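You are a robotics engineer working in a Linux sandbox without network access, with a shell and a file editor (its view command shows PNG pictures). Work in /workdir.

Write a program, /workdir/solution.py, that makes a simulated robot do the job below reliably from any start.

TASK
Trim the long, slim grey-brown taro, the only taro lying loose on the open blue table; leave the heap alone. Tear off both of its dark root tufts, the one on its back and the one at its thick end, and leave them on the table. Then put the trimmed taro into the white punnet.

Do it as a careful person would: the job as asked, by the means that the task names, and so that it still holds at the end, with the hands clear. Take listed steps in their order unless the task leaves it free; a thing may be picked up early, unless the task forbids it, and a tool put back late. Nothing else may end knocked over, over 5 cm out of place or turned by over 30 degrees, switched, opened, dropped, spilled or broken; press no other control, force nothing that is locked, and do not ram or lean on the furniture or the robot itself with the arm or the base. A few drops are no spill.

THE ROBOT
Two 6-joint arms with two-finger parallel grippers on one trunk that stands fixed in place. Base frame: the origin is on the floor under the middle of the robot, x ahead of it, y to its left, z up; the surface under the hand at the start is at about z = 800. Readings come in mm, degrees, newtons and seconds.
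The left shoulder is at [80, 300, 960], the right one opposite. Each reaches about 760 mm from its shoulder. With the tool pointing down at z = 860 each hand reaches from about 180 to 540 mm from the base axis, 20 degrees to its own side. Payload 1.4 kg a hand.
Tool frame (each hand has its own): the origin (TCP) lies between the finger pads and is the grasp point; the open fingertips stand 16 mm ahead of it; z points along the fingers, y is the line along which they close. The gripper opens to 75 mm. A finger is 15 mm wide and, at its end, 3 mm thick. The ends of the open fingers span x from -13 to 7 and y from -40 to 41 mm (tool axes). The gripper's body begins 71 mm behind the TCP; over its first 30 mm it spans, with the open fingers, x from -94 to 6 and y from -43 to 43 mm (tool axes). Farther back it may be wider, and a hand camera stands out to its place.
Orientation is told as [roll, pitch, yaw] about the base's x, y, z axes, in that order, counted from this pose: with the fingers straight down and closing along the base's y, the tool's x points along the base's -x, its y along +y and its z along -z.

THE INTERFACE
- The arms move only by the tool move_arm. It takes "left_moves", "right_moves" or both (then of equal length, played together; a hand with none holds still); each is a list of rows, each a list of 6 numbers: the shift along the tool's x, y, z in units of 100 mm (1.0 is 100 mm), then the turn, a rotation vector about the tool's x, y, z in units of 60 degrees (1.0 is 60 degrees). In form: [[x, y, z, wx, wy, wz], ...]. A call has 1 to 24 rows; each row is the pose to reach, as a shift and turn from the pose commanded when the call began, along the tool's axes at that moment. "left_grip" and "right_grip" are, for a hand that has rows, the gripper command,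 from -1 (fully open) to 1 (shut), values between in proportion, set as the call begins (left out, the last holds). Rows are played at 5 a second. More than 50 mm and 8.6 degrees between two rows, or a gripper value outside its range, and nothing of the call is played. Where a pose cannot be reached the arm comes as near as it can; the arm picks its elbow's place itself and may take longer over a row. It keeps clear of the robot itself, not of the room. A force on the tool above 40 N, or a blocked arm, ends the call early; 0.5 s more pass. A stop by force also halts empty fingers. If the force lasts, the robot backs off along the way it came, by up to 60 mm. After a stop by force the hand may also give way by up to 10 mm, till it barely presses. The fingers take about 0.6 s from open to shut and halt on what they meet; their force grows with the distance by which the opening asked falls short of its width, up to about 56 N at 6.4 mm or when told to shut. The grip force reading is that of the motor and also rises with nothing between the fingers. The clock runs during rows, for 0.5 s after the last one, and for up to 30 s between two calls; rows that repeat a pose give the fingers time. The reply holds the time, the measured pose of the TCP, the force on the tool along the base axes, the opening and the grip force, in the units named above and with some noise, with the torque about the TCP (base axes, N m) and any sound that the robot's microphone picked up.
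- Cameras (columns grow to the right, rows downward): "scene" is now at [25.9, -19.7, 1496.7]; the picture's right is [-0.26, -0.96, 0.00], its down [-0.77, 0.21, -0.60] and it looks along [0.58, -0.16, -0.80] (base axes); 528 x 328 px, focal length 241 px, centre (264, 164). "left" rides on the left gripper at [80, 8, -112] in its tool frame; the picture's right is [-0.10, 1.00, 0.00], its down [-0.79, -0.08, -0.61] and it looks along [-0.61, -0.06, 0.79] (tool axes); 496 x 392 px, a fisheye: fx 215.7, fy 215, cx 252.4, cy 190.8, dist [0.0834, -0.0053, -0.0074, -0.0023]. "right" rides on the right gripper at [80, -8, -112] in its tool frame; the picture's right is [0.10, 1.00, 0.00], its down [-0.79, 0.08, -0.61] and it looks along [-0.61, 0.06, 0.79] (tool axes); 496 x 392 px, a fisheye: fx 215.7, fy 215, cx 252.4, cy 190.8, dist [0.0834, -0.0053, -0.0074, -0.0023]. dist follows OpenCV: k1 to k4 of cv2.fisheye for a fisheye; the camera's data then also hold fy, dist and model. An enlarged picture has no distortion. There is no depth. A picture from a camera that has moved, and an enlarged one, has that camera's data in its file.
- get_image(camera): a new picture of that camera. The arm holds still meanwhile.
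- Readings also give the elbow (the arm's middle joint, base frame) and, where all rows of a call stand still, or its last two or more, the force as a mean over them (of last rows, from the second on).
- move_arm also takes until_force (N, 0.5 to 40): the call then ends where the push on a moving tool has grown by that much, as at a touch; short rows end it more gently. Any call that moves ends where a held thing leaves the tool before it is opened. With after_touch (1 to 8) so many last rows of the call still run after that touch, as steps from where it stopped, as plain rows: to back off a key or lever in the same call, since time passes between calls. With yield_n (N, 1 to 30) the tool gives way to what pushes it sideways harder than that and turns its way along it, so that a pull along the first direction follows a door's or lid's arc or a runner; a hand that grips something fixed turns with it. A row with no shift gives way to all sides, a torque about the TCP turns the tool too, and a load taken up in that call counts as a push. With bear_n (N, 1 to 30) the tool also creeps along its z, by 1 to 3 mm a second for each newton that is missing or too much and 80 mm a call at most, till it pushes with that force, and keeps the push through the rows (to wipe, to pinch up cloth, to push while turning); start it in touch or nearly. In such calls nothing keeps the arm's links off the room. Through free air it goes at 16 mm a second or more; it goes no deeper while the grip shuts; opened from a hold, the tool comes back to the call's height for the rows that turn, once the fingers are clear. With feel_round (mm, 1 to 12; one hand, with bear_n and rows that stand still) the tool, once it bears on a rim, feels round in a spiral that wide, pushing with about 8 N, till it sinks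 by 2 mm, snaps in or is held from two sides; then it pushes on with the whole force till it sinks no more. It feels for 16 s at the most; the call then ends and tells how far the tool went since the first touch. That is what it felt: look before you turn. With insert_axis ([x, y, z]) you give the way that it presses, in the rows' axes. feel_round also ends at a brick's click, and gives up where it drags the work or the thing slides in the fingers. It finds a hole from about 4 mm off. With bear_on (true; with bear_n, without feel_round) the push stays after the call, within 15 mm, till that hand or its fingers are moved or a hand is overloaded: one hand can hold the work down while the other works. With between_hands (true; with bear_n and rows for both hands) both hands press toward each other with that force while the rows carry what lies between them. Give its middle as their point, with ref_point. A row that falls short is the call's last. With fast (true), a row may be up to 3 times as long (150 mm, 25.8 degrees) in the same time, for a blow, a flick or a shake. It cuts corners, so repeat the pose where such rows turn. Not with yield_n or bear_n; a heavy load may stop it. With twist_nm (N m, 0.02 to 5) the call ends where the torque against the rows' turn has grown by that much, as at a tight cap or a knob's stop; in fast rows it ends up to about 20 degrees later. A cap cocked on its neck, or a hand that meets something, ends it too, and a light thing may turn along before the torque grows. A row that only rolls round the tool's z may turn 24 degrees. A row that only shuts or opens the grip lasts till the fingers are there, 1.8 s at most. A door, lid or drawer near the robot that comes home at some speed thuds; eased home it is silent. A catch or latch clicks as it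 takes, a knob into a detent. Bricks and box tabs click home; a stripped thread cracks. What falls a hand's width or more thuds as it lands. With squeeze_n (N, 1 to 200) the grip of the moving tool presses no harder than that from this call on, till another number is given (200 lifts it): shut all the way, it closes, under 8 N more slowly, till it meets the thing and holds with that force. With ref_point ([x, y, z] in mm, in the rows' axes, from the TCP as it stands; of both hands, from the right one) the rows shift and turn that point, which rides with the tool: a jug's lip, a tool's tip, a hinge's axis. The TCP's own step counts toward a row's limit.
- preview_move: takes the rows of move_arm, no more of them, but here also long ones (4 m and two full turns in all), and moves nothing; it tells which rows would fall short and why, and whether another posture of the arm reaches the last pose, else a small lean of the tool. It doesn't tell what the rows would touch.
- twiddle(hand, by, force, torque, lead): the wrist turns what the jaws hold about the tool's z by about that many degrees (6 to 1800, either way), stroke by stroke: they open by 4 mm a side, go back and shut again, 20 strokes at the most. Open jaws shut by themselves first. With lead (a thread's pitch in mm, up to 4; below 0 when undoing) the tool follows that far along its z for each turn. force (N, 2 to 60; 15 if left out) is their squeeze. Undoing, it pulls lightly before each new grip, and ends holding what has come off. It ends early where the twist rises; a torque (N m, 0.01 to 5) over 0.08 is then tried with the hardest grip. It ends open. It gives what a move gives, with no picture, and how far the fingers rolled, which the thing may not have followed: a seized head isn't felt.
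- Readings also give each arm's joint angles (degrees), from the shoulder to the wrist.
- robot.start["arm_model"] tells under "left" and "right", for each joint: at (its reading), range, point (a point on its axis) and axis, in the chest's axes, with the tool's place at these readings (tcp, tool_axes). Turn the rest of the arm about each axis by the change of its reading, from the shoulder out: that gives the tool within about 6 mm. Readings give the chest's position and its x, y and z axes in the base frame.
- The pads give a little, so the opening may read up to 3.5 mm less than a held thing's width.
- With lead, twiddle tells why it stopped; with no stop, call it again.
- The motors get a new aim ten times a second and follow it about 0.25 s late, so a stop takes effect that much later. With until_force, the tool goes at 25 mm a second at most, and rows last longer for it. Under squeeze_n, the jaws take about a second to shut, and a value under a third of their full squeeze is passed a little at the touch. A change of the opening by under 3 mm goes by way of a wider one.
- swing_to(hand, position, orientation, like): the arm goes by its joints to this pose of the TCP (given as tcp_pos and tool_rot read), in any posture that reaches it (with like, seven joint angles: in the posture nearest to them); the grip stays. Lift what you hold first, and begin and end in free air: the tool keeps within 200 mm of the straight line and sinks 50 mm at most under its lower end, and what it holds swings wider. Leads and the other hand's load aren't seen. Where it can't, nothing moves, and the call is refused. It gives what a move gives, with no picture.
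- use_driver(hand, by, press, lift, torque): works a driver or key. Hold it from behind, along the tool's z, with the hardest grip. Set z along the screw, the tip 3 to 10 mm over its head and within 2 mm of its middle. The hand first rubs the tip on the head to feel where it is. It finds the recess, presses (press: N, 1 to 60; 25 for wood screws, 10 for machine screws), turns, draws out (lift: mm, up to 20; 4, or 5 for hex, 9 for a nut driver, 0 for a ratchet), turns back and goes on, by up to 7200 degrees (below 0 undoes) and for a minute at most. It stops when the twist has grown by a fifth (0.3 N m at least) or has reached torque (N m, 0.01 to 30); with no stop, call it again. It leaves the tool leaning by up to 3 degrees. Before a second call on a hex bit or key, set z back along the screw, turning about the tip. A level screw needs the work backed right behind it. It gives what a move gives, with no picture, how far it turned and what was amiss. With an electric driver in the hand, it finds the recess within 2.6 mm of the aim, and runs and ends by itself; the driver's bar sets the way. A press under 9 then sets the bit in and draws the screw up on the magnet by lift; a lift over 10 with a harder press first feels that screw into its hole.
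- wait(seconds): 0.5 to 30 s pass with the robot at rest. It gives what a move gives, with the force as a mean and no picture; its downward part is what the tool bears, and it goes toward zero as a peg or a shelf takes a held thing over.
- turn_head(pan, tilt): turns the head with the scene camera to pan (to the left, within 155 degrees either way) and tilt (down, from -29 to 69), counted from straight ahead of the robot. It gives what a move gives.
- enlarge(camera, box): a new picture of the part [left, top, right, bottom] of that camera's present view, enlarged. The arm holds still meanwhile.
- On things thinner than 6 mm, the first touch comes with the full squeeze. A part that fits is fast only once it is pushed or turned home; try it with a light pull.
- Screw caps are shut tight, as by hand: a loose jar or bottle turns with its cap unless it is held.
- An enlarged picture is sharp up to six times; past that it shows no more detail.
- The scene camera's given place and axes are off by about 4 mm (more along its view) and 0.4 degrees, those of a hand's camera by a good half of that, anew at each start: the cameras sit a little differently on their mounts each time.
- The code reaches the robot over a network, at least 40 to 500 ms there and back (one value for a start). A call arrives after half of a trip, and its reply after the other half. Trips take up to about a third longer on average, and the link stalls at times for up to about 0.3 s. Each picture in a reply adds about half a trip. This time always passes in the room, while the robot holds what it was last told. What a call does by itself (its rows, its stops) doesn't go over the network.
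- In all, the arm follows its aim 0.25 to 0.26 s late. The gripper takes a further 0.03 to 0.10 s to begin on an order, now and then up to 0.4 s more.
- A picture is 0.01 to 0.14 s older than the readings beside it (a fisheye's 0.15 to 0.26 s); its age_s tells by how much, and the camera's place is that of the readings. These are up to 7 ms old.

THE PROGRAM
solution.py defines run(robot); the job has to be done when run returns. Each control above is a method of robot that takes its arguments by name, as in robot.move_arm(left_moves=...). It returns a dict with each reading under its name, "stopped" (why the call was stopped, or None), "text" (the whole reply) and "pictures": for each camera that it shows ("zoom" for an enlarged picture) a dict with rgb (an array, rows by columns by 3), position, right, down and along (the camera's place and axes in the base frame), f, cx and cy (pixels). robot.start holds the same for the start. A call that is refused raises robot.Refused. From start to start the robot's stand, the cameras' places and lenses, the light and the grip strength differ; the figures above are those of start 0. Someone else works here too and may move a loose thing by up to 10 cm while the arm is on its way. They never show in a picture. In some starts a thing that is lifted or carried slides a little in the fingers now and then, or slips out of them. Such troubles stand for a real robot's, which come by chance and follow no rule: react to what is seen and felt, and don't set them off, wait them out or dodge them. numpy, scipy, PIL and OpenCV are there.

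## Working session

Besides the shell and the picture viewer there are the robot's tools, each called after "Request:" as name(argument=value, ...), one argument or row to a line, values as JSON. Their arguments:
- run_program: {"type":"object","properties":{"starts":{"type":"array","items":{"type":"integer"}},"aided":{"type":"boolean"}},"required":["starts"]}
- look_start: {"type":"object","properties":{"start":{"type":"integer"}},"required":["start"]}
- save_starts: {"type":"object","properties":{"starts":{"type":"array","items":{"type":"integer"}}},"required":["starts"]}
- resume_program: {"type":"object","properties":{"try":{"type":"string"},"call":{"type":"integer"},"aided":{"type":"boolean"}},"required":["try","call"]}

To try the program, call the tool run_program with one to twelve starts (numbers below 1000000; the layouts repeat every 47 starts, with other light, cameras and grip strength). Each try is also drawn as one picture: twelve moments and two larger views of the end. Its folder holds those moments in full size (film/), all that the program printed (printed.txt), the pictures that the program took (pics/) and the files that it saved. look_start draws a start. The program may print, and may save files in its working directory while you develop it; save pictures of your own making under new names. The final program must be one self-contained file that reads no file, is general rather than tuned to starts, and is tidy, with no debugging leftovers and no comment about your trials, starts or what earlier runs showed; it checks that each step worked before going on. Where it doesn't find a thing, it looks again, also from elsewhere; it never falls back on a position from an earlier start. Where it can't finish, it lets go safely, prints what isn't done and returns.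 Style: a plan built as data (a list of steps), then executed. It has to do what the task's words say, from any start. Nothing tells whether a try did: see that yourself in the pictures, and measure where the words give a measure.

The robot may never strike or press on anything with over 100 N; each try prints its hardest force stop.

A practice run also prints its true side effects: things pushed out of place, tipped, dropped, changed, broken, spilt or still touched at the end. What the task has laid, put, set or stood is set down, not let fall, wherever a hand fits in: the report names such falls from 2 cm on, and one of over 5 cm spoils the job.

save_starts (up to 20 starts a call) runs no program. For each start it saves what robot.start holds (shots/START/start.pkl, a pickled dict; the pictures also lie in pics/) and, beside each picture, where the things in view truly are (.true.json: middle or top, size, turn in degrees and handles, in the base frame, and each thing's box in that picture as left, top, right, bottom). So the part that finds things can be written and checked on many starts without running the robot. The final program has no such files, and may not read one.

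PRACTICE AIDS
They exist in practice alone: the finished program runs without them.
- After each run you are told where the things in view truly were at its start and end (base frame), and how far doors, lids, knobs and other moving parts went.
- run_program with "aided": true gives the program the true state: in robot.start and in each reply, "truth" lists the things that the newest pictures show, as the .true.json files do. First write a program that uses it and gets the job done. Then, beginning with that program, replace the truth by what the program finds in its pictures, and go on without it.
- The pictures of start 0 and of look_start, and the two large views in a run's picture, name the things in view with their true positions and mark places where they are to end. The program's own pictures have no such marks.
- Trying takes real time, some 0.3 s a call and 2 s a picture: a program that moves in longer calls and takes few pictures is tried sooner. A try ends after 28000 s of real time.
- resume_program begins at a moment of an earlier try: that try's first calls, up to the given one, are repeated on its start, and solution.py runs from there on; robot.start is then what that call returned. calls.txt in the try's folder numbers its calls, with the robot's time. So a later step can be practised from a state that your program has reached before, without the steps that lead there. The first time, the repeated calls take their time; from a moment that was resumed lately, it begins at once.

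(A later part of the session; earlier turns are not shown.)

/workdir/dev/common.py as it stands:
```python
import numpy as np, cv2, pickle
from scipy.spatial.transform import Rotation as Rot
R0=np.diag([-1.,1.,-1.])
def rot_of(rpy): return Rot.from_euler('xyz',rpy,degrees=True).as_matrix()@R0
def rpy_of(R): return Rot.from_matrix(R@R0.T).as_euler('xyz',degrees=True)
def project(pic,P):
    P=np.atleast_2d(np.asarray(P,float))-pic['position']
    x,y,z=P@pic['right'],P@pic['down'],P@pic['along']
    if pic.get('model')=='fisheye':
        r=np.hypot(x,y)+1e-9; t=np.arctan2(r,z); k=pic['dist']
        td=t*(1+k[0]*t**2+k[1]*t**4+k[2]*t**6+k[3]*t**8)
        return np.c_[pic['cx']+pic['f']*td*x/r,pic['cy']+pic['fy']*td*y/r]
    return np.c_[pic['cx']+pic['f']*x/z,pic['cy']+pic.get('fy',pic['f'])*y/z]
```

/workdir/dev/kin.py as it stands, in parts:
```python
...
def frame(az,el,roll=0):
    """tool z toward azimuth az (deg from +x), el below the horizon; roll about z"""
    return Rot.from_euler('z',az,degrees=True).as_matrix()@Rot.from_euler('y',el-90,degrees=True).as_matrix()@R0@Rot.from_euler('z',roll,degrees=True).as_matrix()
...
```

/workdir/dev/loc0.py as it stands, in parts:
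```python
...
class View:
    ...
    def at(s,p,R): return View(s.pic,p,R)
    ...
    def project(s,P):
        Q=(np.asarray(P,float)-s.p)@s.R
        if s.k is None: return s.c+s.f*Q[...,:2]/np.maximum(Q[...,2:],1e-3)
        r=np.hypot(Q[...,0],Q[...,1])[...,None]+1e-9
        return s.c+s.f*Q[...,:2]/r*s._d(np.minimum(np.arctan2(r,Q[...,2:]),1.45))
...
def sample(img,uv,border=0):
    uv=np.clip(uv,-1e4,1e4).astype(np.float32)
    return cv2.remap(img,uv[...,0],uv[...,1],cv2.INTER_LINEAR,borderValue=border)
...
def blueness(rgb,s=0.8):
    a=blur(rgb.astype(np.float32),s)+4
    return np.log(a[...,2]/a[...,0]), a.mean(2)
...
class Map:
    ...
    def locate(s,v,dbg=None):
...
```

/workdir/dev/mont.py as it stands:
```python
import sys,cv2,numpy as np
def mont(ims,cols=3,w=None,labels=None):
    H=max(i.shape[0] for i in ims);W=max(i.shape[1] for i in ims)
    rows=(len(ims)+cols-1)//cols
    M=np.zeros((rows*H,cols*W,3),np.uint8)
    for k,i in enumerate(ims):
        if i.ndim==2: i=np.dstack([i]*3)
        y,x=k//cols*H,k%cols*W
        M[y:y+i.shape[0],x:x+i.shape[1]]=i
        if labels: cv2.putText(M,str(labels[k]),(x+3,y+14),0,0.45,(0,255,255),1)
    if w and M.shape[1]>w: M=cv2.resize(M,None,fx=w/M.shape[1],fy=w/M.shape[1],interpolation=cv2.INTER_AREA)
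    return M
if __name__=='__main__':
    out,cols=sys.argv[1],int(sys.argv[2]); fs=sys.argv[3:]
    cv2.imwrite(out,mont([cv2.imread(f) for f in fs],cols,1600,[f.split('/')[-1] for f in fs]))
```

View /tmp/m.png

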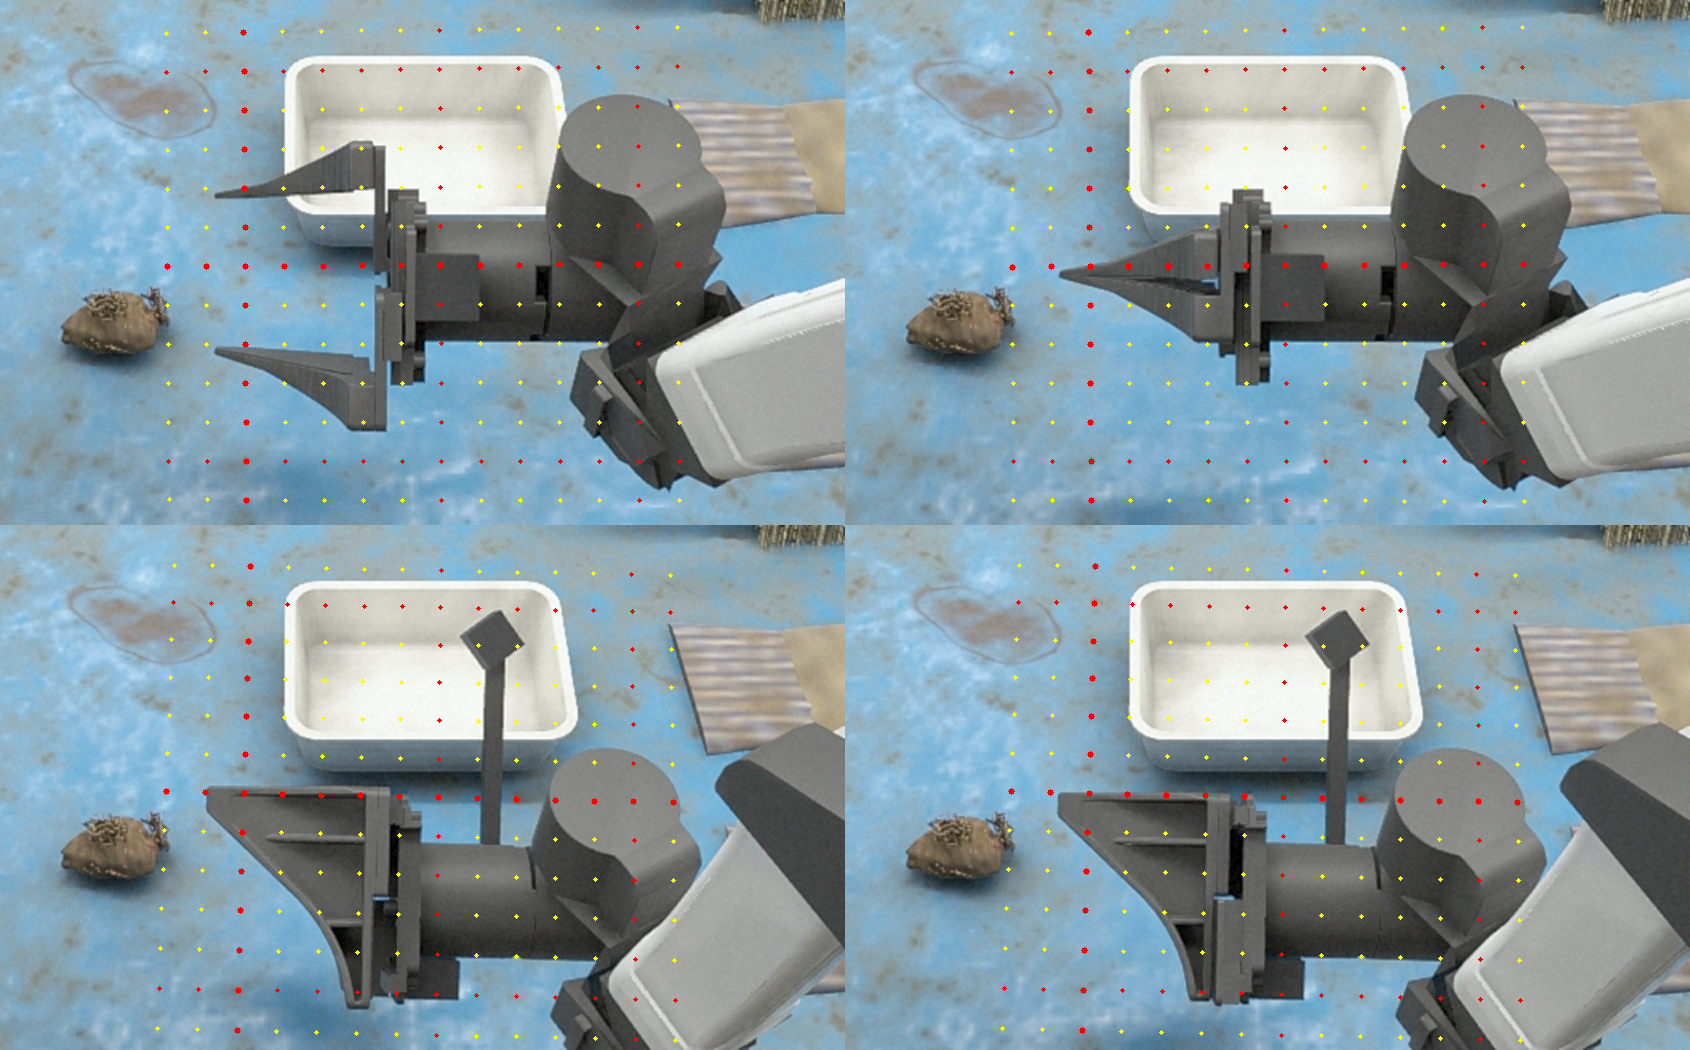

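```bash
cd /workdir/dev; cat > /tmp/v.py <<'E'
import sys,glob; sys.path.insert(0,'/workdir/dev')
from loc0 import *
from mont import mont
from scipy import ndimage as ni
np.set_printoptions(precision=1,suppress=True,linewidth=200)
ims=[]
for run,c in [('007_start0',(507,126)),('007_start1',(457,76)),('007_start3',(457,126))]:
    log=pickle.load(open(f'/workdir/runs/{run}/log.pkl','rb'))
    M=Map([View(log[i][1]['pictures']['zoom']) for i in (3,4,5)])
    views=[View(log[6][1]['pictures']['zoom'])]
    for i,(n,r) in enumerate(log):
        if n=='get_image' and i>10:
            h=list(r['pictures'])[0]; w,n,e=M.locate(View(r['pictures'][h]))
            z=View(log[i+1][1]['pictures']['zoom']); views.append(z.at(w.p,w.R))
    pickle.dump([(v.pic,v.p,v.R) for v in views],open(f'/tmp/views_{run}.pkl','wb'))
    g=np.mgrid[-50:51,-60:61,0:61].transpose(1,2,3,0)+np.array([c[0],c[1],800.])
    cnt=np.zeros(g.shape[:3])
    for v in views:
        b,val=blueness(v.rgb,0.7)
        m=((b<0.0)|(val<45)).astype(np.uint8); m=cv2.morphologyEx(m,cv2.MORPH_CLOSE,np.ones((5,5)))
        cnt+=sample(m.astype(np.float32),v.project(g.reshape(101,-1,3)),1).reshape(cnt.shape)<0.5
    H=cnt<1
    for ax in (2,0,1):
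        a=H.sum(ax).astype(float); a=(a>0)*80+a*3
        a=a if ax==2 else a.T[::-1]
        im=cv2.resize(np.dstack([a.clip(0,255).astype(np.uint8)]*3),None,fx=4,fy=4,interpolation=0)
        im[::40,:,1]=120; im[:,::40,1]=120
        ims.append(im)
    P=g[ni.binary_opening(H,iterations=2)]; print(run,P.min(0)-[*c,800],P.max(0)-[*c,800],P.mean(0)-[*c,800])
cv2.imwrite('/tmp/m.png',mont(ims,3,1500))
E
python3 /tmp/v.py
```

```text
007_start0 [-14. -32.   0.] [26. 35. 48.] [ 5.6  0.4 17.7]
007_start1 [-30. -35.   0.] [ 9. 30. 47.] [-11.1  -4.5  16.8]
007_start3 [-20. -37.   0.] [20. 28. 47.] [-0.4 -6.4 17.3]
```

View /tmp/m.png

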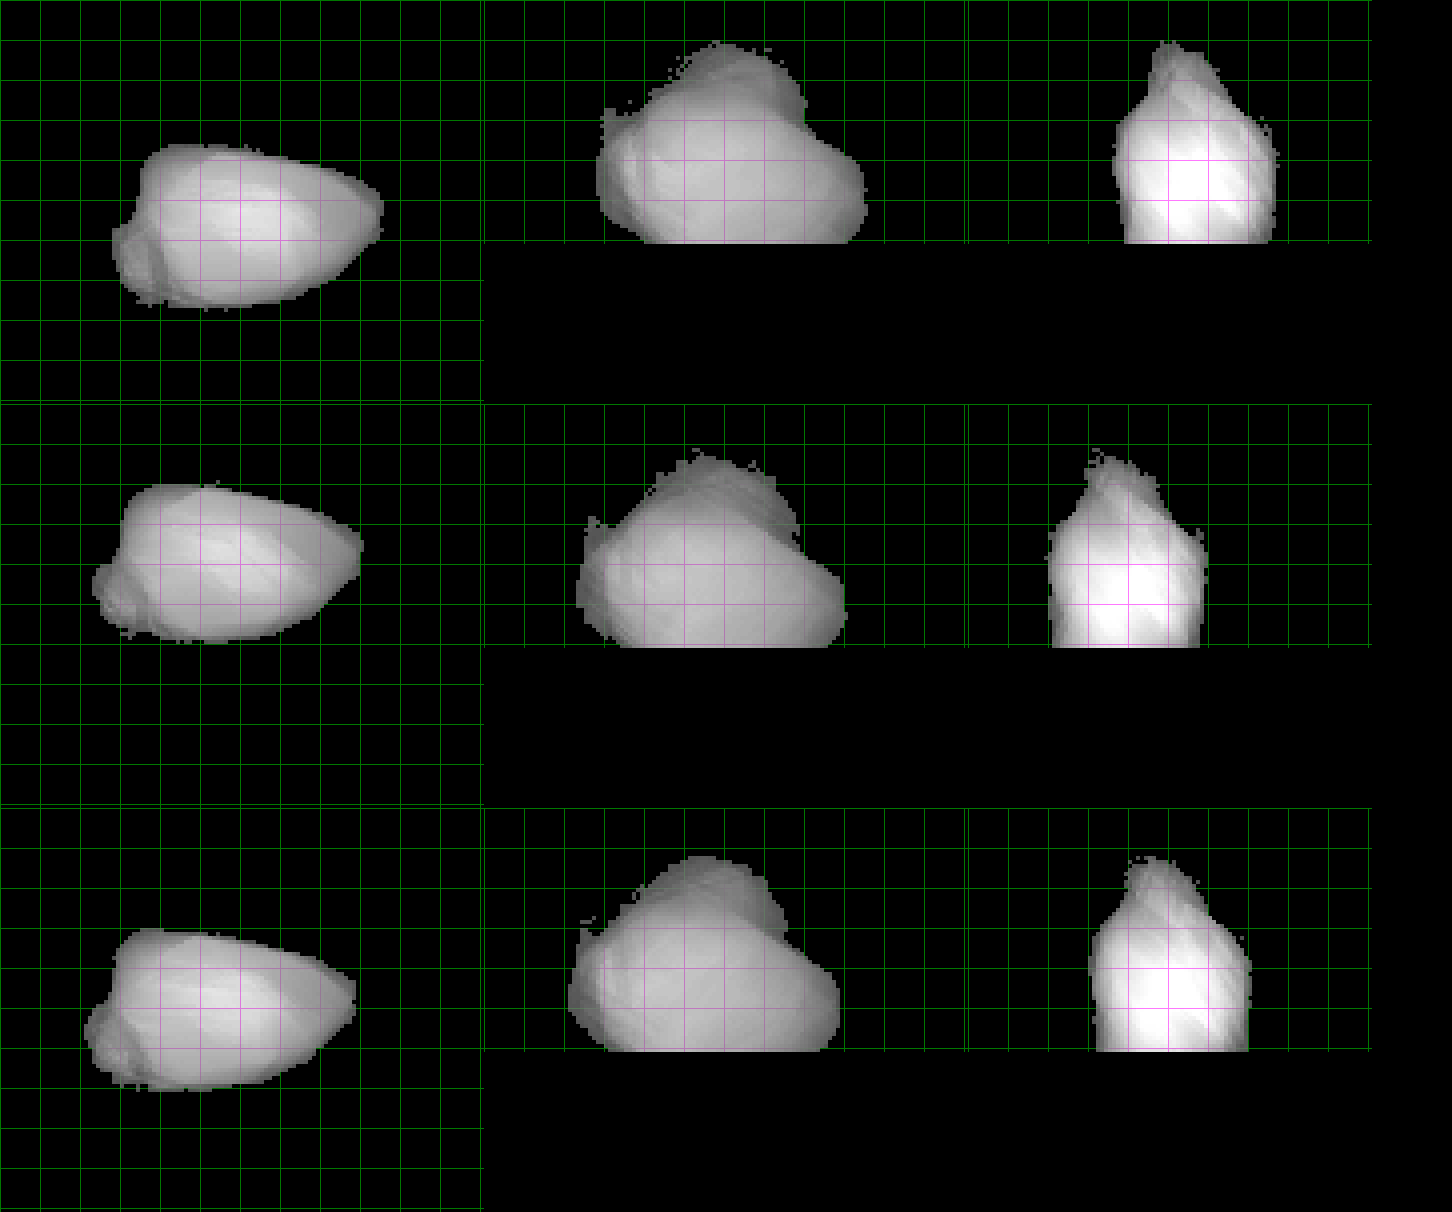

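```bash
cd /workdir/dev; cat > p1_geometry.py <<'E'
import itertools

import cv2
import numpy as np
from scipy.optimize import least_squares
from scipy.spatial.transform import Rotation

TABLE_Z = 800.0
UP = np.array([0.0, 0.0, 1.0])


class Trouble(Exception):
    """A step did not work out."""


# ------------------------------------------------------------------ geometry

def unit(v):
    return v / (np.linalg.norm(v, axis=-1, keepdims=True) + 1e-12)


def turn(vector):
    """Rotation matrix of a rotation vector in radians."""
    return cv2.Rodrigues(np.asarray(vector, float))[0]


def turn_of(matrix):
    return Rotation.from_matrix(matrix).as_rotvec()


def tool_axes(azimuth, slope, roll=0.0):
    """Axes of a tool that points towards azimuth and by slope below the level (degrees)."""
    return Rotation.from_euler("ZYZ", [azimuth, slope + 90, roll], degrees=True).as_matrix()


def azimuth_of(v):
    return np.degrees(np.arctan2(v[1], v[0]))


class Pose:
    """A place p and axes R in the base frame."""

    def __init__(self, p, R):
        self.p, self.R = np.array(p, float), np.array(R, float)

    def __matmul__(self, other):
        return Pose(self.outer(other.p), self.R @ other.R)

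    def inverse(self):
        return Pose(-self.p @ self.R, self.R.T)

    def outer(self, points):
        return np.asarray(points) @ self.R.T + self.p

    def inner(self, points):
        return (np.asarray(points) - self.p) @ self.R

    def shifted(self, shift):
        return Pose(self.p + shift, self.R)

    def nudged(self, twist):
        return Pose(self.p + twist[:3], turn(twist[3:]) @ self.R)

    def twist_to(self, other):
        return np.r_[other.p - self.p, turn_of(other.R @ self.R.T)]


class Chain:
    """Forward and inverse kinematics of one arm."""

    def __init__(self, start, side):
        model = start["arm_model"][side]
        chest = Pose(start["chest position"], np.transpose(start["chest axes"]))
        real = [i for i, (low, high) in enumerate(model["range"]) if high > low]
        self.home = np.radians(model["at"])[real]
        self.low, self.high = np.radians(model["range"])[real].T
        self.points = chest.outer(np.array(model["point"])[real])
        self.axes = unit(np.array(model["axis"])[real] @ chest.R.T)
        self.tool = chest @ Pose(model["tcp"], turn(turn_of(np.transpose(model["tool_axes"]))))

    def forward(self, q):
        """The tool's pose, its Jacobian and the joints' places."""
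        R, t = np.eye(3), np.zeros(3)
        points, axes = np.empty((6, 3)), np.empty((6, 3))
        for i in range(6):
            points[i], axes[i] = R @ self.points[i] + t, R @ self.axes[i]
            R = R @ turn(self.axes[i] * (q[i] - self.home[i]))
            t = points[i] - R @ self.points[i]
        pose = Pose(t, R) @ self.tool
        return pose, np.vstack([np.cross(axes, pose.p - points).T, axes.T]), points

    def solve(self, goal, q, bounded=True):
        """Joint angles near q that reach goal, or None."""
        weight = np.array([1, 1, 1, 150, 150, 150.0])
        for _ in range(30):
            pose, jacobian, _ = self.forward(q)
            error, jacobian = weight * pose.twist_to(goal), weight[:, None] * jacobian
            if np.linalg.norm(error) < 0.03:
                return q
            step = np.linalg.solve(jacobian.T @ jacobian + 30 * np.eye(6), jacobian.T @ error)
            moved = q + step * min(1.0, 0.5 / np.abs(step).max())
            moved = np.clip(moved, self.low, self.high) if bounded else moved
            if np.abs(moved - q).max() < 1e-5:
                break
            q = moved
        return None if bounded else q

    def margin(self, q):
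        """Degrees left to the nearest joint stop."""
        return np.degrees(np.minimum(q - self.low, self.high - q).min())


E
cat > p2_pictures.py <<'E'
# ------------------------------------------------------------------ pictures

def blur(image, sigma):
    return cv2.GaussianBlur(np.asarray(image, np.float32), (0, 0), sigma)


def sample(image, pixels):
    pixels = np.clip(pixels, -1e4, 1e4).astype(np.float32)
    return cv2.remap(np.asarray(image, np.float32), pixels[..., 0], pixels[..., 1], cv2.INTER_LINEAR)


def disc(radius):
    return cv2.getStructuringElement(cv2.MORPH_ELLIPSE, (2 * int(round(radius)) + 1,) * 2)


class View:
    """A picture with its camera; pose overrides the camera's place as read."""

    ANGLES = np.linspace(0, 1.45, 300)

    def __init__(self, picture, pose=None):
        self.picture, self.rgb = picture, np.asarray(picture["rgb"])
        axes = np.transpose([picture["right"], picture["down"], picture["along"]])
        self.pose = pose or Pose(picture["position"], turn(turn_of(axes)))
        self.focal = np.array([picture["f"], picture.get("fy", picture["f"])])
        self.centre = np.array([picture["cx"], picture["cy"]]) - 0.5
        self.fisheye = picture["dist"] if picture.get("model") == "fisheye" else None
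        self.size = np.array(self.rgb.shape[1::-1])

    def _bend(self, angle):
        return angle * np.polyval([*self.fisheye[::-1], 1.0], angle ** 2)

    def project(self, points):
        local = self.pose.inner(points)
        if self.fisheye is None:
            return self.centre + self.focal * local[..., :2] / np.maximum(local[..., 2:], 1e-3)
        angle = np.arctan2(np.linalg.norm(local[..., :2], axis=-1, keepdims=True), local[..., 2:])
        return self.centre + self.focal * unit(local[..., :2]) * self._bend(np.minimum(angle, self.ANGLES[-1]))

    def rays(self, pixels):
        flat = (np.asarray(pixels, float) - self.centre) / self.focal
        radius = np.linalg.norm(flat, axis=-1, keepdims=True)
        if self.fisheye is None:
            angle = np.arctan(radius)
        else:
            angle = np.interp(radius, self._bend(self.ANGLES), self.ANGLES)
        return np.concatenate([unit(flat) * np.sin(angle), np.cos(angle)], -1) @ self.pose.R.T

    def on_level(self, pixels, z):
        rays = self.rays(pixels)
        return self.pose.p + rays * (z - self.pose.p[2]) / np.minimum(rays[..., 2:], -1e-3)

    def pixels(self):
        return np.dstack(np.meshgrid(*map(np.arange, self.size))).astype(float)

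    def scale(self, point):
        """Pixels per millimetre across the line of sight at point."""
        across = unit(np.cross(point - self.pose.p, self.pose.R[:, 1]))
        return float(np.linalg.norm(self.project(point + across) - self.project(point)))

    def box(self, points):
        """The part of the picture that holds points, as enlarge takes it."""
        pixels = self.project(points)
        low = np.clip(pixels.min(0), 0, self.size - 16)
        high = np.clip(pixels.max(0), low + 16, self.size)
        return [int(x) for x in (*low, *high)]

    def tones(self, sigma=0.8):
        """Blueness (log of blue over red) and brightness."""
        rgb = blur(self.rgb, sigma) + 4
        return np.log(rgb[..., 2] / rgb[..., 0]), rgb.mean(2)

    def bare_table(self):
        """Blueness, and the mask of what is well lit table top."""
        blueness, brightness = self.tones()
        blue = blueness > 0.3
        lit = brightness > 0.5 * (np.median(brightness[blue]) if blue.any() else 255)
        return blueness, lit & (blur(blue & lit, 6) > 0.15)


class TableMap:
    """The stains of the table top as the head sees them; hand cameras are placed against it."""

    CORNER, CELL, SHAPE = np.array([200.0, -500.0]), 1.25, (880, 560)
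    ROUNDS = ((20, 40, 20, 5.0), (16, 10, 16, 2.0), (14, 4, 12, 1.0))  # patch, reach, spacing, tolerance

    def __init__(self):
        self.blueness = np.zeros(self.SHAPE, np.float32)
        self.known = np.zeros(self.SHAPE, bool)

    def add(self, view):
        xy = self.CORNER + self.CELL * np.dstack(np.meshgrid(*map(np.arange, self.SHAPE[::-1])))
        pixels = view.project(np.dstack([xy, np.full(self.SHAPE, TABLE_Z)]))
        blueness, bare = view.bare_table()
        new = (sample(bare, pixels) > 0.99) & ~self.known
        self.blueness[new] = sample(blueness, pixels)[new]
        self.known |= new

    def _render(self, view):
        pixels = view.pixels()
        cells = (view.on_level(pixels, TABLE_Z)[..., :2] - self.CORNER) / self.CELL
        return sample(self.blueness, cells), (sample(self.known, cells) > 0.9) & (view.rays(pixels)[..., 2] < -0.15)

    @staticmethod
    def _detail(image, mask):
        fine, coarse = (blur(image * mask, s) / (blur(mask, s) + 1e-3) for s in (1.2, 8))
        return (fine - coarse) * mask

    @staticmethod
    def _match(expected, seen, usable, half, reach, spacing):
        """Pairs of pixels that show the same patch of table."""
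        seen = np.pad(seen, reach)
        pairs = []
        for y, x in itertools.product(*(range(half, n - half, spacing) for n in expected.shape)):
            patch = np.s_[y - half:y + half + 1, x - half:x + half + 1]
            if usable[patch].mean() < 0.9 or expected[patch].std() < 0.015:
                continue
            window = seen[y - half:y + half + 1 + 2 * reach, x - half:x + half + 1 + 2 * reach]
            score = cv2.matchTemplate(window, expected[patch], cv2.TM_CCOEFF_NORMED)
            _, best, _, (i, j) = cv2.minMaxLoc(score)
            if best > 0.55 and 0 < i < 2 * reach and 0 < j < 2 * reach:
                di, dj = (0.5 * (a - c) / min(a - 2 * b + c, -1e-6)
                          for a, b, c in (score[j, i - 1:i + 2], score[j - 1:j + 2, i]))
                pairs.append([(x, y), (x + i - reach + di, y + j - reach + dj)])
        return np.array(pairs).reshape(-1, 2, 2)

    def locate(self, view):
        """The camera's true pose, or None if too little of the table is recognised."""
        blueness, bare = view.bare_table()
        seen = self._detail(blueness, bare)
        for half, reach, spacing, tolerance in self.ROUNDS:
            rendered, known = self._render(view)
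            pairs = self._match(self._detail(rendered, known), seen, known & bare, half, reach, spacing)
            if len(pairs) < 10:
                return None
            points = view.on_level(pairs[:, 0], TABLE_Z)

            def misses(twist):
                return View(view.picture, view.pose.nudged(twist)).project(points) - pairs[:, 1]

            def cost(twist):
                return np.r_[misses(twist).ravel() / tolerance, twist[:3] / 15, twist[3:] / 0.1]

            twist = np.zeros(6)
            for width in (2.4, 0.6):
                twist = least_squares(cost, twist, loss="cauchy", f_scale=width, x_scale=[1] * 3 + [0.01] * 3).x
            agreeing = np.linalg.norm(misses(twist), axis=1) < 1.5
            view = View(view.picture, view.pose.nudged(twist))
        return view.pose if agreeing.sum() >= max(25, 0.4 * len(agreeing)) else None


def find_fingertip(view, expected):
    """The pixel of the apex of the dark finger that should end at the point expected, or None."""
    scale, (u, v) = view.scale(expected), view.project(expected)
    left, top = int(u - 14 * scale), int(v - 12 * scale)
    if min(left, top) < 0:
        return None
    window = view.tones()[1][top:int(v + 20 * scale), left:int(u + 14 * scale)]
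    dark = window < (0.65 * np.percentile(window, 8) + 0.35 * np.percentile(window, 70))
    dark = cv2.morphologyEx(dark.astype(np.uint8), cv2.MORPH_OPEN, disc(0.4 * scale))
    _, labels = cv2.connectedComponents(dark)
    if not labels[-1].any():
        return None
    rows, columns = np.nonzero(labels == np.bincount(labels[-1][labels[-1] > 0]).argmax())
    apex = np.array([columns[rows <= rows.min() + 0.6 * scale].mean() + left, rows.min() + top])
    return apex if np.linalg.norm(apex - (u, v)) < 9 * scale else None


E
cat > /tmp/t.py <<'E'
import pickle,glob
exec(open('p1_geometry.py').read()+open('p2_pictures.py').read())
np.set_printoptions(precision=2,suppress=True,linewidth=200)
from common import rot_of
from kin import frame
print(np.abs(frame(20,40,30)-tool_axes(20,40,30)).max())
def solve(v,tool):
    tips=tool.outer([[5,-38.8,16],[5,38.8,16]])
    px=[find_fingertip(v,t) for t in tips]
    if any(p is None for p in px): return None
    r=least_squares(lambda x:(v.project(tips+tool.R@x)-px).ravel(),np.zeros(3))
    return r.x,np.abs(r.fun).max()
for h in ['left','right']:
    X=[]
    for s in range(50):
        d=pickle.load(open(f'../shots/{s}/start.pkl','rb'))
        o=solve(View(d['pictures'][h]),Pose(d[h+'_tcp_pos'],rot_of(d[h+'_tool_rot'])))
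        if o is None: print(s,h,'none'); continue
        X.append([*o[0],o[1]])
        if s in (0,1,3):
            log=pickle.load(open(f'../runs/007_start{s}/log.pkl','rb'))
            print(s,h,o,solve(View(log[8 if h=='left' else 10][1]['pictures']['zoom']),Pose(d[h+'_tcp_pos'],rot_of(d[h+'_tool_rot']))))
    print(h,np.mean(X,0),np.std(X,0))
E
python3 /tmp/t.py
```

```text
Traceback (most recent call last):
  File "/tmp/t.py", line 4, in <module>
    from common import rot_of
ModuleNotFoundError: No module named 'common'
```

```bash
cd /workdir/dev; PYTHONPATH=. python3 /tmp/t.py
```

```text
Traceback (most recent call last):
  File "/tmp/t.py", line 2, in <module>
    exec(open('p1_geometry.py').read()+open('p2_pictures.py').read())
    ~~~~^^^^^^^^^^^^^^^^^^^^^^^^^^^^^^^^^^^^^^^^^^^^^^^^^^^^^^^^^^^^^
  File "<string>", line 3, in <module>
ModuleNotFoundError: No module named 'cv2'
```

```bash
cd /workdir/dev; echo $PYTHONPATH; PYTHONPATH=.:$PYTHONPATH python3 /tmp/t.py
```

```text
2.220446049250313e-16
0 left (array([-3.58,  1.64,  0.88]), np.float64(0.018764411793370073)) (array([-2.98,  1.32,  0.83]), np.float64(0.053863171125215104))
1 left (array([ 3.29,  1.14, -3.81]), np.float64(0.4060142649603904)) (array([ 4.11,  1.12, -3.86]), np.float64(0.05263452203513452))
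3 left (array([-0.68, -0.4 , -5.03]), np.float64(0.1920038381762481)) (array([-0.58, -0.45, -3.8 ]), np.float64(0.32411394386218717))
left [ 1.62  0.41 -2.25  0.23] [2.16 1.61 2.37 0.13]
0 right (array([ 0.86, -2.58, -5.22]), np.float64(0.12028314312360067)) (array([ 1.42, -2.4 , -5.  ]), np.float64(0.11136734610795429))
1 right (array([ 1.2 , -2.99, -1.84]), np.float64(0.13800264972311993)) (array([ 1.9 , -2.63, -1.87]), np.float64(0.4532061542433894))
3 right (array([ 2.05, -0.6 , -3.57]), np.float64(0.18335125475698533)) (array([ 2.35, -0.68, -3.3 ]), np.float64(0.3325266108394658))
right [ 1.26  0.03 -2.91  0.21] [2.18 1.8  2.47 0.16]
```

```bash
cd /workdir/dev; cat > p3_robot.py <<'E'
# ------------------------------------------------------------------ the robot

class Hand:
    """One arm. Poses are true ones: the readings, corrected by what its camera saw of the table."""

    FULL_OPENING = 75.0
    FRICTION_LAG = np.radians([0.28, 0.5, 0.5, 0.4, 0.4, 0.3])
    JOINT_DOUBT = np.radians([0.7, 0.7, 0.7, 2.5, 2.5, 3.0])

    def __init__(self, rig, side):
        self.rig, self.side = rig, side
        self.chain = Chain(rig.robot.start, side)
        self.q, self.lag = self.chain.home, np.zeros(6)
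        self.bias = np.zeros(9)  # six joint offsets and a shift
        self.doubt = np.diag(np.r_[self.JOINT_DOUBT, 8.0, 8.0, 4.0] ** 2)
        self.take_readings()
        self.q_seen = self.q
        self.camera = self.read.inverse() @ View(rig.robot.start["pictures"][side]).pose

    def reading(self, name):
        return self.rig.readings[f"{self.side}_{name}"]

    @property
    def opening(self):
        return self.reading("gripper_width")

    def take_readings(self):
        turned = Rotation.from_euler("xyz", self.reading("tool_rot"), degrees=True).as_matrix()
        self.read = Pose(self.reading("tcp_pos"), turned @ np.diag([-1.0, 1.0, -1.0]))
        angles = np.radians(self.reading("joint angles"))[self.chain.joints]
        self.q = self.chain.solve(self.read, angles, bounded=False)

    def pose_at(self, q):
        return self.chain.forward(q + self.bias[:6])[0].shifted(self.bias[6:])

    @property
    def pose(self):
        return self.pose_at(self.q)

    def joints_for(self, goal, near=None):
        """The joint readings at which the tool is truly at goal, or None."""
        offsets = self.bias[:6]
        q = self.chain.solve(goal.shifted(-self.bias[6:]), (self.q if near is None else near) + offsets)
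        return None if q is None else q - offsets

    def picture(self):
        picture = self.rig.robot.get_image(camera=self.side)["pictures"][self.side]
        return View(picture, self.pose @ self.camera)

    def closeup(self, view, point, radius):
        """An enlarged picture of the ball round point; view is the camera's present one."""
        return View(self.rig.enlarge(self.side, view, point, radius), view.pose)

    def calibrate(self):
        """Find where the camera sits on the hand from the open fingertips."""
        view = self.picture()
        view = self.closeup(view, self.pose.outer([0, 0, 10]), 56)
        tips = self.pose.outer([[5.2, y * (self.opening / 2 + 2.0), 16.0] for y in (-1, 1)])
        found = [find_fingertip(view, tip) for tip in tips]
        if any(apex is None for apex in found):
            return False
        fit = least_squares(lambda x: (view.project(tips - self.pose.R @ x) - found).ravel(), np.zeros(3))
        if np.abs(fit.fun).max() > 2.5 or np.linalg.norm(fit.x) > 12:
            return False
        self.camera = self.camera.shifted(fit.x)
        return True

    def look(self):
        """Take a picture and correct the pose by it. Returns the view, and whether that worked."""
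        view = self.picture()
        camera = self.rig.map.locate(view)
        if camera is None:
            return view, False
        travel = min(1.0, np.abs(self.q - self.q_seen).max() / 0.6) + 0.1
        self.doubt += np.diag(np.r_[0.25 * self.JOINT_DOUBT, 1.5, 1.5, 1.5] ** 2) * travel ** 2
        gains = np.hstack([self.chain.forward(self.q + self.bias[:6])[1], np.eye(6, 3)])
        noise = np.diag([0.1] * 3 + [0.001] * 3) ** 2
        kalman = self.doubt @ gains.T @ np.linalg.inv(gains @ self.doubt @ gains.T + noise)
        for _ in range(3):
            self.bias = self.bias + kalman @ self.pose.twist_to(camera @ self.camera.inverse())
        self.doubt = self.doubt - kalman @ gains @ self.doubt
        self.q_seen = self.q
        return View(view.picture, camera), True

    def _play(self, commands, **options):
        """Play joint commands as rows; returns why the call stopped, or None."""
        start = self.q + self.lag
        origin = self.chain.forward(start)[0].inverse()
        poses = [origin @ self.chain.forward(q)[0] for q in commands]
        rows = [[*(pose.p / 100).tolist(), *(np.degrees(turn_of(pose.R)) / 60).tolist()] for pose in poses]
        reply = self.rig.call("move_arm", **{f"{self.side}_moves": rows}, **options)
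        self.lag = np.clip(commands[-1] - self.q, -self.FRICTION_LAG, self.FRICTION_LAG) * (not reply["stopped"])
        return reply["stopped"]

    def follow(self, path, **options):
        """Go through joint positions, a row each, leading the joints by their friction."""
        commands, lag, before = [], self.lag, self.q
        for q in path:
            lag = np.clip(lag + 2.0 * (q - before), -self.FRICTION_LAG, self.FRICTION_LAG)
            commands.append(q + lag)
            before = q
        for first in range(0, len(commands), 24):
            stopped = self._play(commands[first:first + 24], **options)
            if stopped:
                return stopped
        return None

    def line_to(self, goal, step):
        """Joint positions along the straight way to goal, step millimetres apart, or None."""
        start, twist = self.pose, self.pose.twist_to(goal)
        count = int(max(np.linalg.norm(twist[:3]) / step, np.linalg.norm(twist[3:]) / min(0.1, step / 100))) + 1
        path = [self.q]
        for i in range(count):
            path.append(self.joints_for(start.nudged(twist * (i + 1) / count), path[-1]))
            if path[-1] is None:
                return None
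        return path[1:]

    def move(self, goal, step=15.0, within=None, **options):
        """Go straight to goal; with within (mm), creep on until the tool is that near."""
        for _ in range(6):
            path = self.line_to(goal, step)
            if path is None:
                raise Trouble(f"the {self.side} hand cannot reach {np.round(goal.p)}")
            stopped = self.follow(path, **options)
            if stopped:
                raise Trouble(f"the {self.side} hand was stopped: {stopped}")
            if within is None or np.linalg.norm(goal.p - self.pose.p) <= within:
                break

    def grip(self, opening, squeeze=200):
        """Open the fingers to opening (mm); 0 shuts them with the force squeeze (N)."""
        command = float(np.clip(1 - 2 * opening / self.FULL_OPENING, -1, 1))
        self._play([self.q + self.lag] * (5 if opening == 0 else 3), squeeze_n=squeeze,
                   **{f"{self.side}_grip": command})
        return self.opening


class Rig:
    """The robot: its head, its two hands and the latest readings."""

    def __init__(self, robot):
        self.robot, self.readings = robot, robot.start
        self.map = TableMap()
        self.scene = View(robot.start["pictures"]["scene"])
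        self.left, self.right = self.hands = Hand(self, "left"), Hand(self, "right")

    def call(self, name, **arguments):
        self.readings = getattr(self.robot, name)(**arguments)
        for hand in self.hands:
            hand.take_readings()
        return self.readings

    def other(self, hand):
        return self.left if hand is self.right else self.right

    def overview(self):
        self.scene = View(self.robot.get_image(camera="scene")["pictures"]["scene"])
        return self.scene

    def enlarge(self, camera, view, point, radius):
        across = unit(np.cross(point - view.pose.p, view.pose.R[:, 1]))
        along = unit(np.cross(point - view.pose.p, across))
        box = view.box(point + radius * np.array([across, -across, along, -along]))
        return self.robot.enlarge(camera=camera, box=box)["pictures"]["zoom"]

    def closeup(self, point, radius):
        """The head's enlarged picture of the ball round point."""
        return View(self.enlarge("scene", self.scene, np.asarray(point, float), radius))


E
python3 - <<'E'
s=open('p1_geometry.py').read()
s=s.replace('''        real = [i for i, (low''','''        self.joints = real = [i for i, (low''')
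open('p1_geometry.py','w').write(s)
E
cat > dbg.py <<'E'
import pickle, time
np.set_printoptions(precision=1,suppress=True,linewidth=200)
class Spy:
    def __init__(s,robot):
        s._r=robot; s.start=robot.start; s.Refused=robot.Refused; s.log=[('start',{},robot.start)]; s.notes=[]
    def __getattr__(s,name):
        f=getattr(s._r,name)
        def g(**kw):
            r=f(**kw); s.log.append((name,kw,r)); return r
        return g
    def save(s,extra=None): pickle.dump((s.log,s.notes,extra),open('log.pkl','wb'))
def truth(r,n):
    t=[t for t in r.get('truth',[]) if n in t['name']]
    return t[0] if t else None
def tru(rig):
    r=rig.robot.get_image(camera='scene')
    return {n:(t['centre'],t['yaw'],t['tilt']) for n in ('stray taro','top root','side root') if (t:=truth(r,n))}
def st(h,goal=None):
    e='' if goal is None else f'err {goal.R.T@(h.pose.p-goal.p)}'
    return f"[{len(h.rig.robot.log)-1}] {h.side} p {h.pose.p} {e} F {h.reading('contact_force')} w {h.opening} gf {h.reading('gripper_force')} {h.rig.readings['stopped']}"
def begin(robot):
    spy=Spy(robot); rig=Rig(spy)
    rig.call('turn_head',pan=5,tilt=55); rig.overview()
    for P,r in [((470,170,800),140),((470,-60,800),140),((520,50,800),320)]: rig.map.add(rig.closeup(P,r))
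    for h in rig.hands:
        print('calib',h.calibrate(),h.camera.p); print(h.look()[1],np.degrees(h.bias[:6]),h.bias[6:])
    return spy,rig
E
cat p1_geometry.py p2_pictures.py p3_robot.py dbg.py > ../solution.py; cat >> ../solution.py <<'E'
def run(robot):
    spy,rig=begin(robot)
    L=rig.left
    off=np.array([6,4,0.])
    c=np.array([507,126,817.])+off; top=np.array([508,124,845.])+off
    R=tool_axes(-90,80)
    def at(z): return Pose(np.r_[top[:2],z]-R@[0,0,16],R)
    L.move(at(890),25); print(st(L,at(890))); L.look(); print(st(L,at(890)))
    L.move(at(865),10,within=0.8); print(st(L,at(865))); L.look(); print(st(L,at(865)))
    for z in (853,850,847,844,841,838):
        L.grip(45)
        L.move(at(z),5,within=0.7); print(z,st(L,at(z)))
        v,ok=L.look()
        L.grip(0,10); print('   closed',st(L,at(z)),tru(rig))
        L.closeup(v,top,30)
    L.grip(0,200); print('   hard',st(L,at(z)),tru(rig)); L.closeup(v,top,30)
    L.move(at(850),3); print('   up',st(L,at(z)),tru(rig)); L.closeup(v,L.pose.outer([0,0,20]),40)
    L.move(at(839),3); L.grip(45); L.move(at(890),10); print(tru(rig))
    spy.save()
E
```

```text
(no output)
```

Request:
run_program(
  starts=[0],
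  aided=true,
)

```text
start 0: the program ran to its end; ended at 98 s after 87 calls; force stops 0; side effects: none; picture: runs/010_start0/film.png
truly, at the start (base frame, mm): slim grey stray taro middle [507.0, 126.0, 817.0], turned -90.0 degrees; punnet middle [635.0, -80.0, 827.0], turned -90.0 degrees; right work glove middle [470.0, -396.0, 804.0], turned -94.0 degrees; top root tuft middle [508.0, 124.0, 845.0], turned -90.0 degrees; side root tuft middle [519.0, 91.0, 823.0], turned -90.0 degrees; left work glove middle [654.0, -395.0, 804.0], turned -87.0 degrees; mud cake middle [573.0, 513.0, 804.0], turned -80.0 degrees; mud cake middle [467.0, 644.0, 805.0], turned -105.0 degrees; scrubbing brush middle [797.0, 341.0, 842.0], turned -15.0 degrees; hand brush middle [820.0, -360.0, 839.0], turned -86.0 degrees
truly, at the end (base frame, mm): slim grey stray taro middle [507.0, 101.0, 817.0], turned -46.0 degrees; punnet middle [635.0, -80.0, 827.0], turned -90.0 degrees; top root tuft middle [498.0, 87.0, 839.0], turned -46.0 degrees; side root tuft middle [538.0, 84.0, 827.0], turned -46.0 degrees; right work glove middle [470.0, -396.0, 804.0], turned -94.0 degrees; left work glove middle [654.0, -395.0, 804.0], turned -87.0 degrees; scrubbing brush middle [797.0, 341.0, 842.0], turned -15.0 degrees; hand brush middle [820.0, -360.0, 839.0], turned -86.0 degrees
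0, 17), 'side root': ([528.0, 96.0, 823.0], -70.0, 17)}
850 [34] left p [513.9 130.6 866. ] err [-0.2 -0.1 -0.3] F [-9.8, 4.7, -1.4] w 44.9 gf 0.0 None
   closed [36] left p [514.9 131.6 871.4] err [-0.2  0.9 -5.7] F [0.2, -0.8, 0.5] w 0.0 gf 21.7 stopped in row 4 (left hand): the held thing left the tool; the commanded pose is now the measured one {'stray taro': ([514.0, 120.0, 818.0], -50.0, 17), 'top root': ([522.0, 118.0, 845.0], -50.0, 17), 'side root': ([544.0, 99.0, 815.0], -50.0, 17)}
847 [40] left p [514.  130.2 862.9] err [-0.6  0.  -0. ] F [0.4, 0.2, 1.8] w 44.7 gf 0.1 None
   closed [42] left p [511.3 131.1 857.6] err [ 1.3 -2.7  5. ] F [-0.5, 0.1, -0.6] w 0.0 gf 0.1 None {'stray taro': ([508.0, 103.0, 817.0], -48.0, 35), 'top root': ([499.0, 89.0, 839.0], -48.0, 35), 'side root': ([539.0, 85.0, 827.0], -48.0, 35)}
844 [51] left p [513.3 130.6 859.4] err [-0.1 -0.7  0.4] F [-7.3, 3.5, -2.0] w 44.5 gf 0.0 None
   closed [53] left p [514.3 129.5 859.1] err [-1.1  0.3  0.9] F [2.1, -0.4, 0.9] w 0.0 gf 20.3 None {'stray taro': ([508.0, 103.0, 817.0], -48.0, 35), 'top root': ([499.0, 89.0, 839.0], -48.0, 35), 'side root': ([539.0, 85.0, 827.0], -48.0, 35)}
841 [62] left p [514.4 129.8 858.2] err [-1.2  0.4 -1.2] F [-6.6, 3.8, -1.7] w 44.9 gf 0.1 None
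   closed [64] left p [515.6 130.1 859.6] err [-1.1  1.6 -2.7] F [2.5, -1.3, -0.4] w 0.0 gf 0.0 None {'stray taro': ([508.0, 103.0, 817.0], -48.0, 35), 'top root': ([499.0, 89.0, 839.0], -48.0, 35), 'side root': ([539.0, 85.0, 827.0], -48.0, 35)}
838 [73] left p [514.4 129.7 852.5] err [-0.8  0.4  1.4] F [1.4, -0.2, 0.8] w 45.0 gf 0.1 None
   closed [75] left p [512.7 131.1 847.6] err [ 1.3 -1.3  6. ] F [1.9, -0.2, -0.1] w 0.1 gf 0.4 None {'stray taro': ([506.0, 101.0, 817.0], -47.0, 36), 'top root': ([497.0, 87.0, 839.0], -47.0, 36), 'side root': ([537.0, 84.0, 828.0], -47.0, 36)}
   hard [78] left p [512.7 131.1 847.7] err [ 1.3 -1.3  5.9] F [2.1, 0.2, 0.1] w 0.1 gf 0.1 None {'stray taro': ([507.0, 101.0, 817.0], -46.0, 35), 'top root': ([498.0, 87.0, 839.0], -46.0, 35), 'side root': ([538.0, 84.0, 827.0], -46.0, 35)}
   up [81] left p [511.5 131.3 862.7] err [-1.  -2.5 -8.8] F [-0.6, -0.4, -2.3] w 0.1 gf 0.1 None {'stray taro': ([507.0, 101.0, 817.0], -46.0, 35), 'top root': ([498.0, 87.0, 839.0], -46.0, 35), 'side root': ([538.0, 84.0, 827.0], -46.0, 35)}
{'stray taro': ([507.0, 101.0, 817.0], -46.0, 35), 'top root': ([498.0, 87.0, 839.0], -46.0, 35), 'side root': ([538.0, 84.0, 827.0], -46.0, 35)}
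```

```bash
cd /workdir; head -14 runs/010_start0/printed.txt; python3 dev/mont.py /tmp/m.png 3 $(ls runs/010_start0/pics/*zoom.png | tail -8 | head -6)
```

```text
calib True [  84.6    7.  -114.4]
True [-0.4  0.2 -0.1  2.7 -1.  -0. ] [12.9  7.7  1.3]
calib True [  78.1   -5.8 -108.6]
True [ 0.  -0.  -0.1  0.2 -0.1  1.7] [4.1 2.3 0.7]
[12] left p [513.7 130.2 906.4] err [-0.7 -0.3 -0.5] F [-10.6, 4.7, -2.6] w 75.0 gf 0.2 None
[13] left p [517.2 133.4 906.1] err [ 2.5  3.2 -0.8] F [-10.6, 4.7, -2.6] w 75.0 gf 0.2 None
[19] left p [514.2 130.2 880.7] err [-0.6  0.2  0.1] F [-4.2, 2.2, -0.2] w 75.0 gf 0.0 None
[20] left p [514.4 130.  880.8] err [-0.8  0.4  0.1] F [-4.2, 2.2, -0.2] w 75.0 gf 0.0 None
853 [27] left p [512.5 131.4 866.4] err [ 1.  -1.5  2.2] F [6.3, -1.9, -0.3] w 45.0 gf 0.1 None
   closed [29] left p [513.2 131.7 870.6] err [ 0.6 -0.8 -2. ] F [0.2, 1.0, 0.2] w 0.9 gf 0.1 None {'stray taro': ([506.0, 125.0, 817.0], -70.0, 17), 'top root': ([507.0, 124.0, 845.0], -70.0, 17), 'side root': ([528.0, 96.0, 823.0], -70.0, 17)}
850 [34] left p [513.9 130.6 866. ] err [-0.2 -0.1 -0.3] F [-9.8, 4.7, -1.4] w 44.9 gf 0.0 None
   closed [36] left p [514.9 131.6 871.4] err [-0.2  0.9 -5.7] F [0.2, -0.8, 0.5] w 0.0 gf 21.7 stopped in row 4 (left hand): the held thing left the tool; the commanded pose is now the measured one {'stray taro': ([514.0, 120.0, 818.0], -50.0, 17), 'top root': ([522.0, 118.0, 845.0], -50.0, 17), 'side root': ([544.0, 99.0, 815.0], -50.0, 17)}
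847 [40] left p [514.  130.2 862.9] err [-0.6  0.  -0. ] F [0.4, 0.2, 1.8] w 44.7 gf 0.1 None
   closed [42] left p [511.3 131.1 857.6] err [ 1.3 -2.7  5. ] F [-0.5, 0.1, -0.6] w 0.0 gf 0.1 None {'stray taro': ([508.0, 103.0, 817.0], -48.0, 35), 'top root': ([499.0, 89.0, 839.0], -48.0, 35), 'side root': ([539.0, 85.0, 827.0], -48.0, 35)}
```

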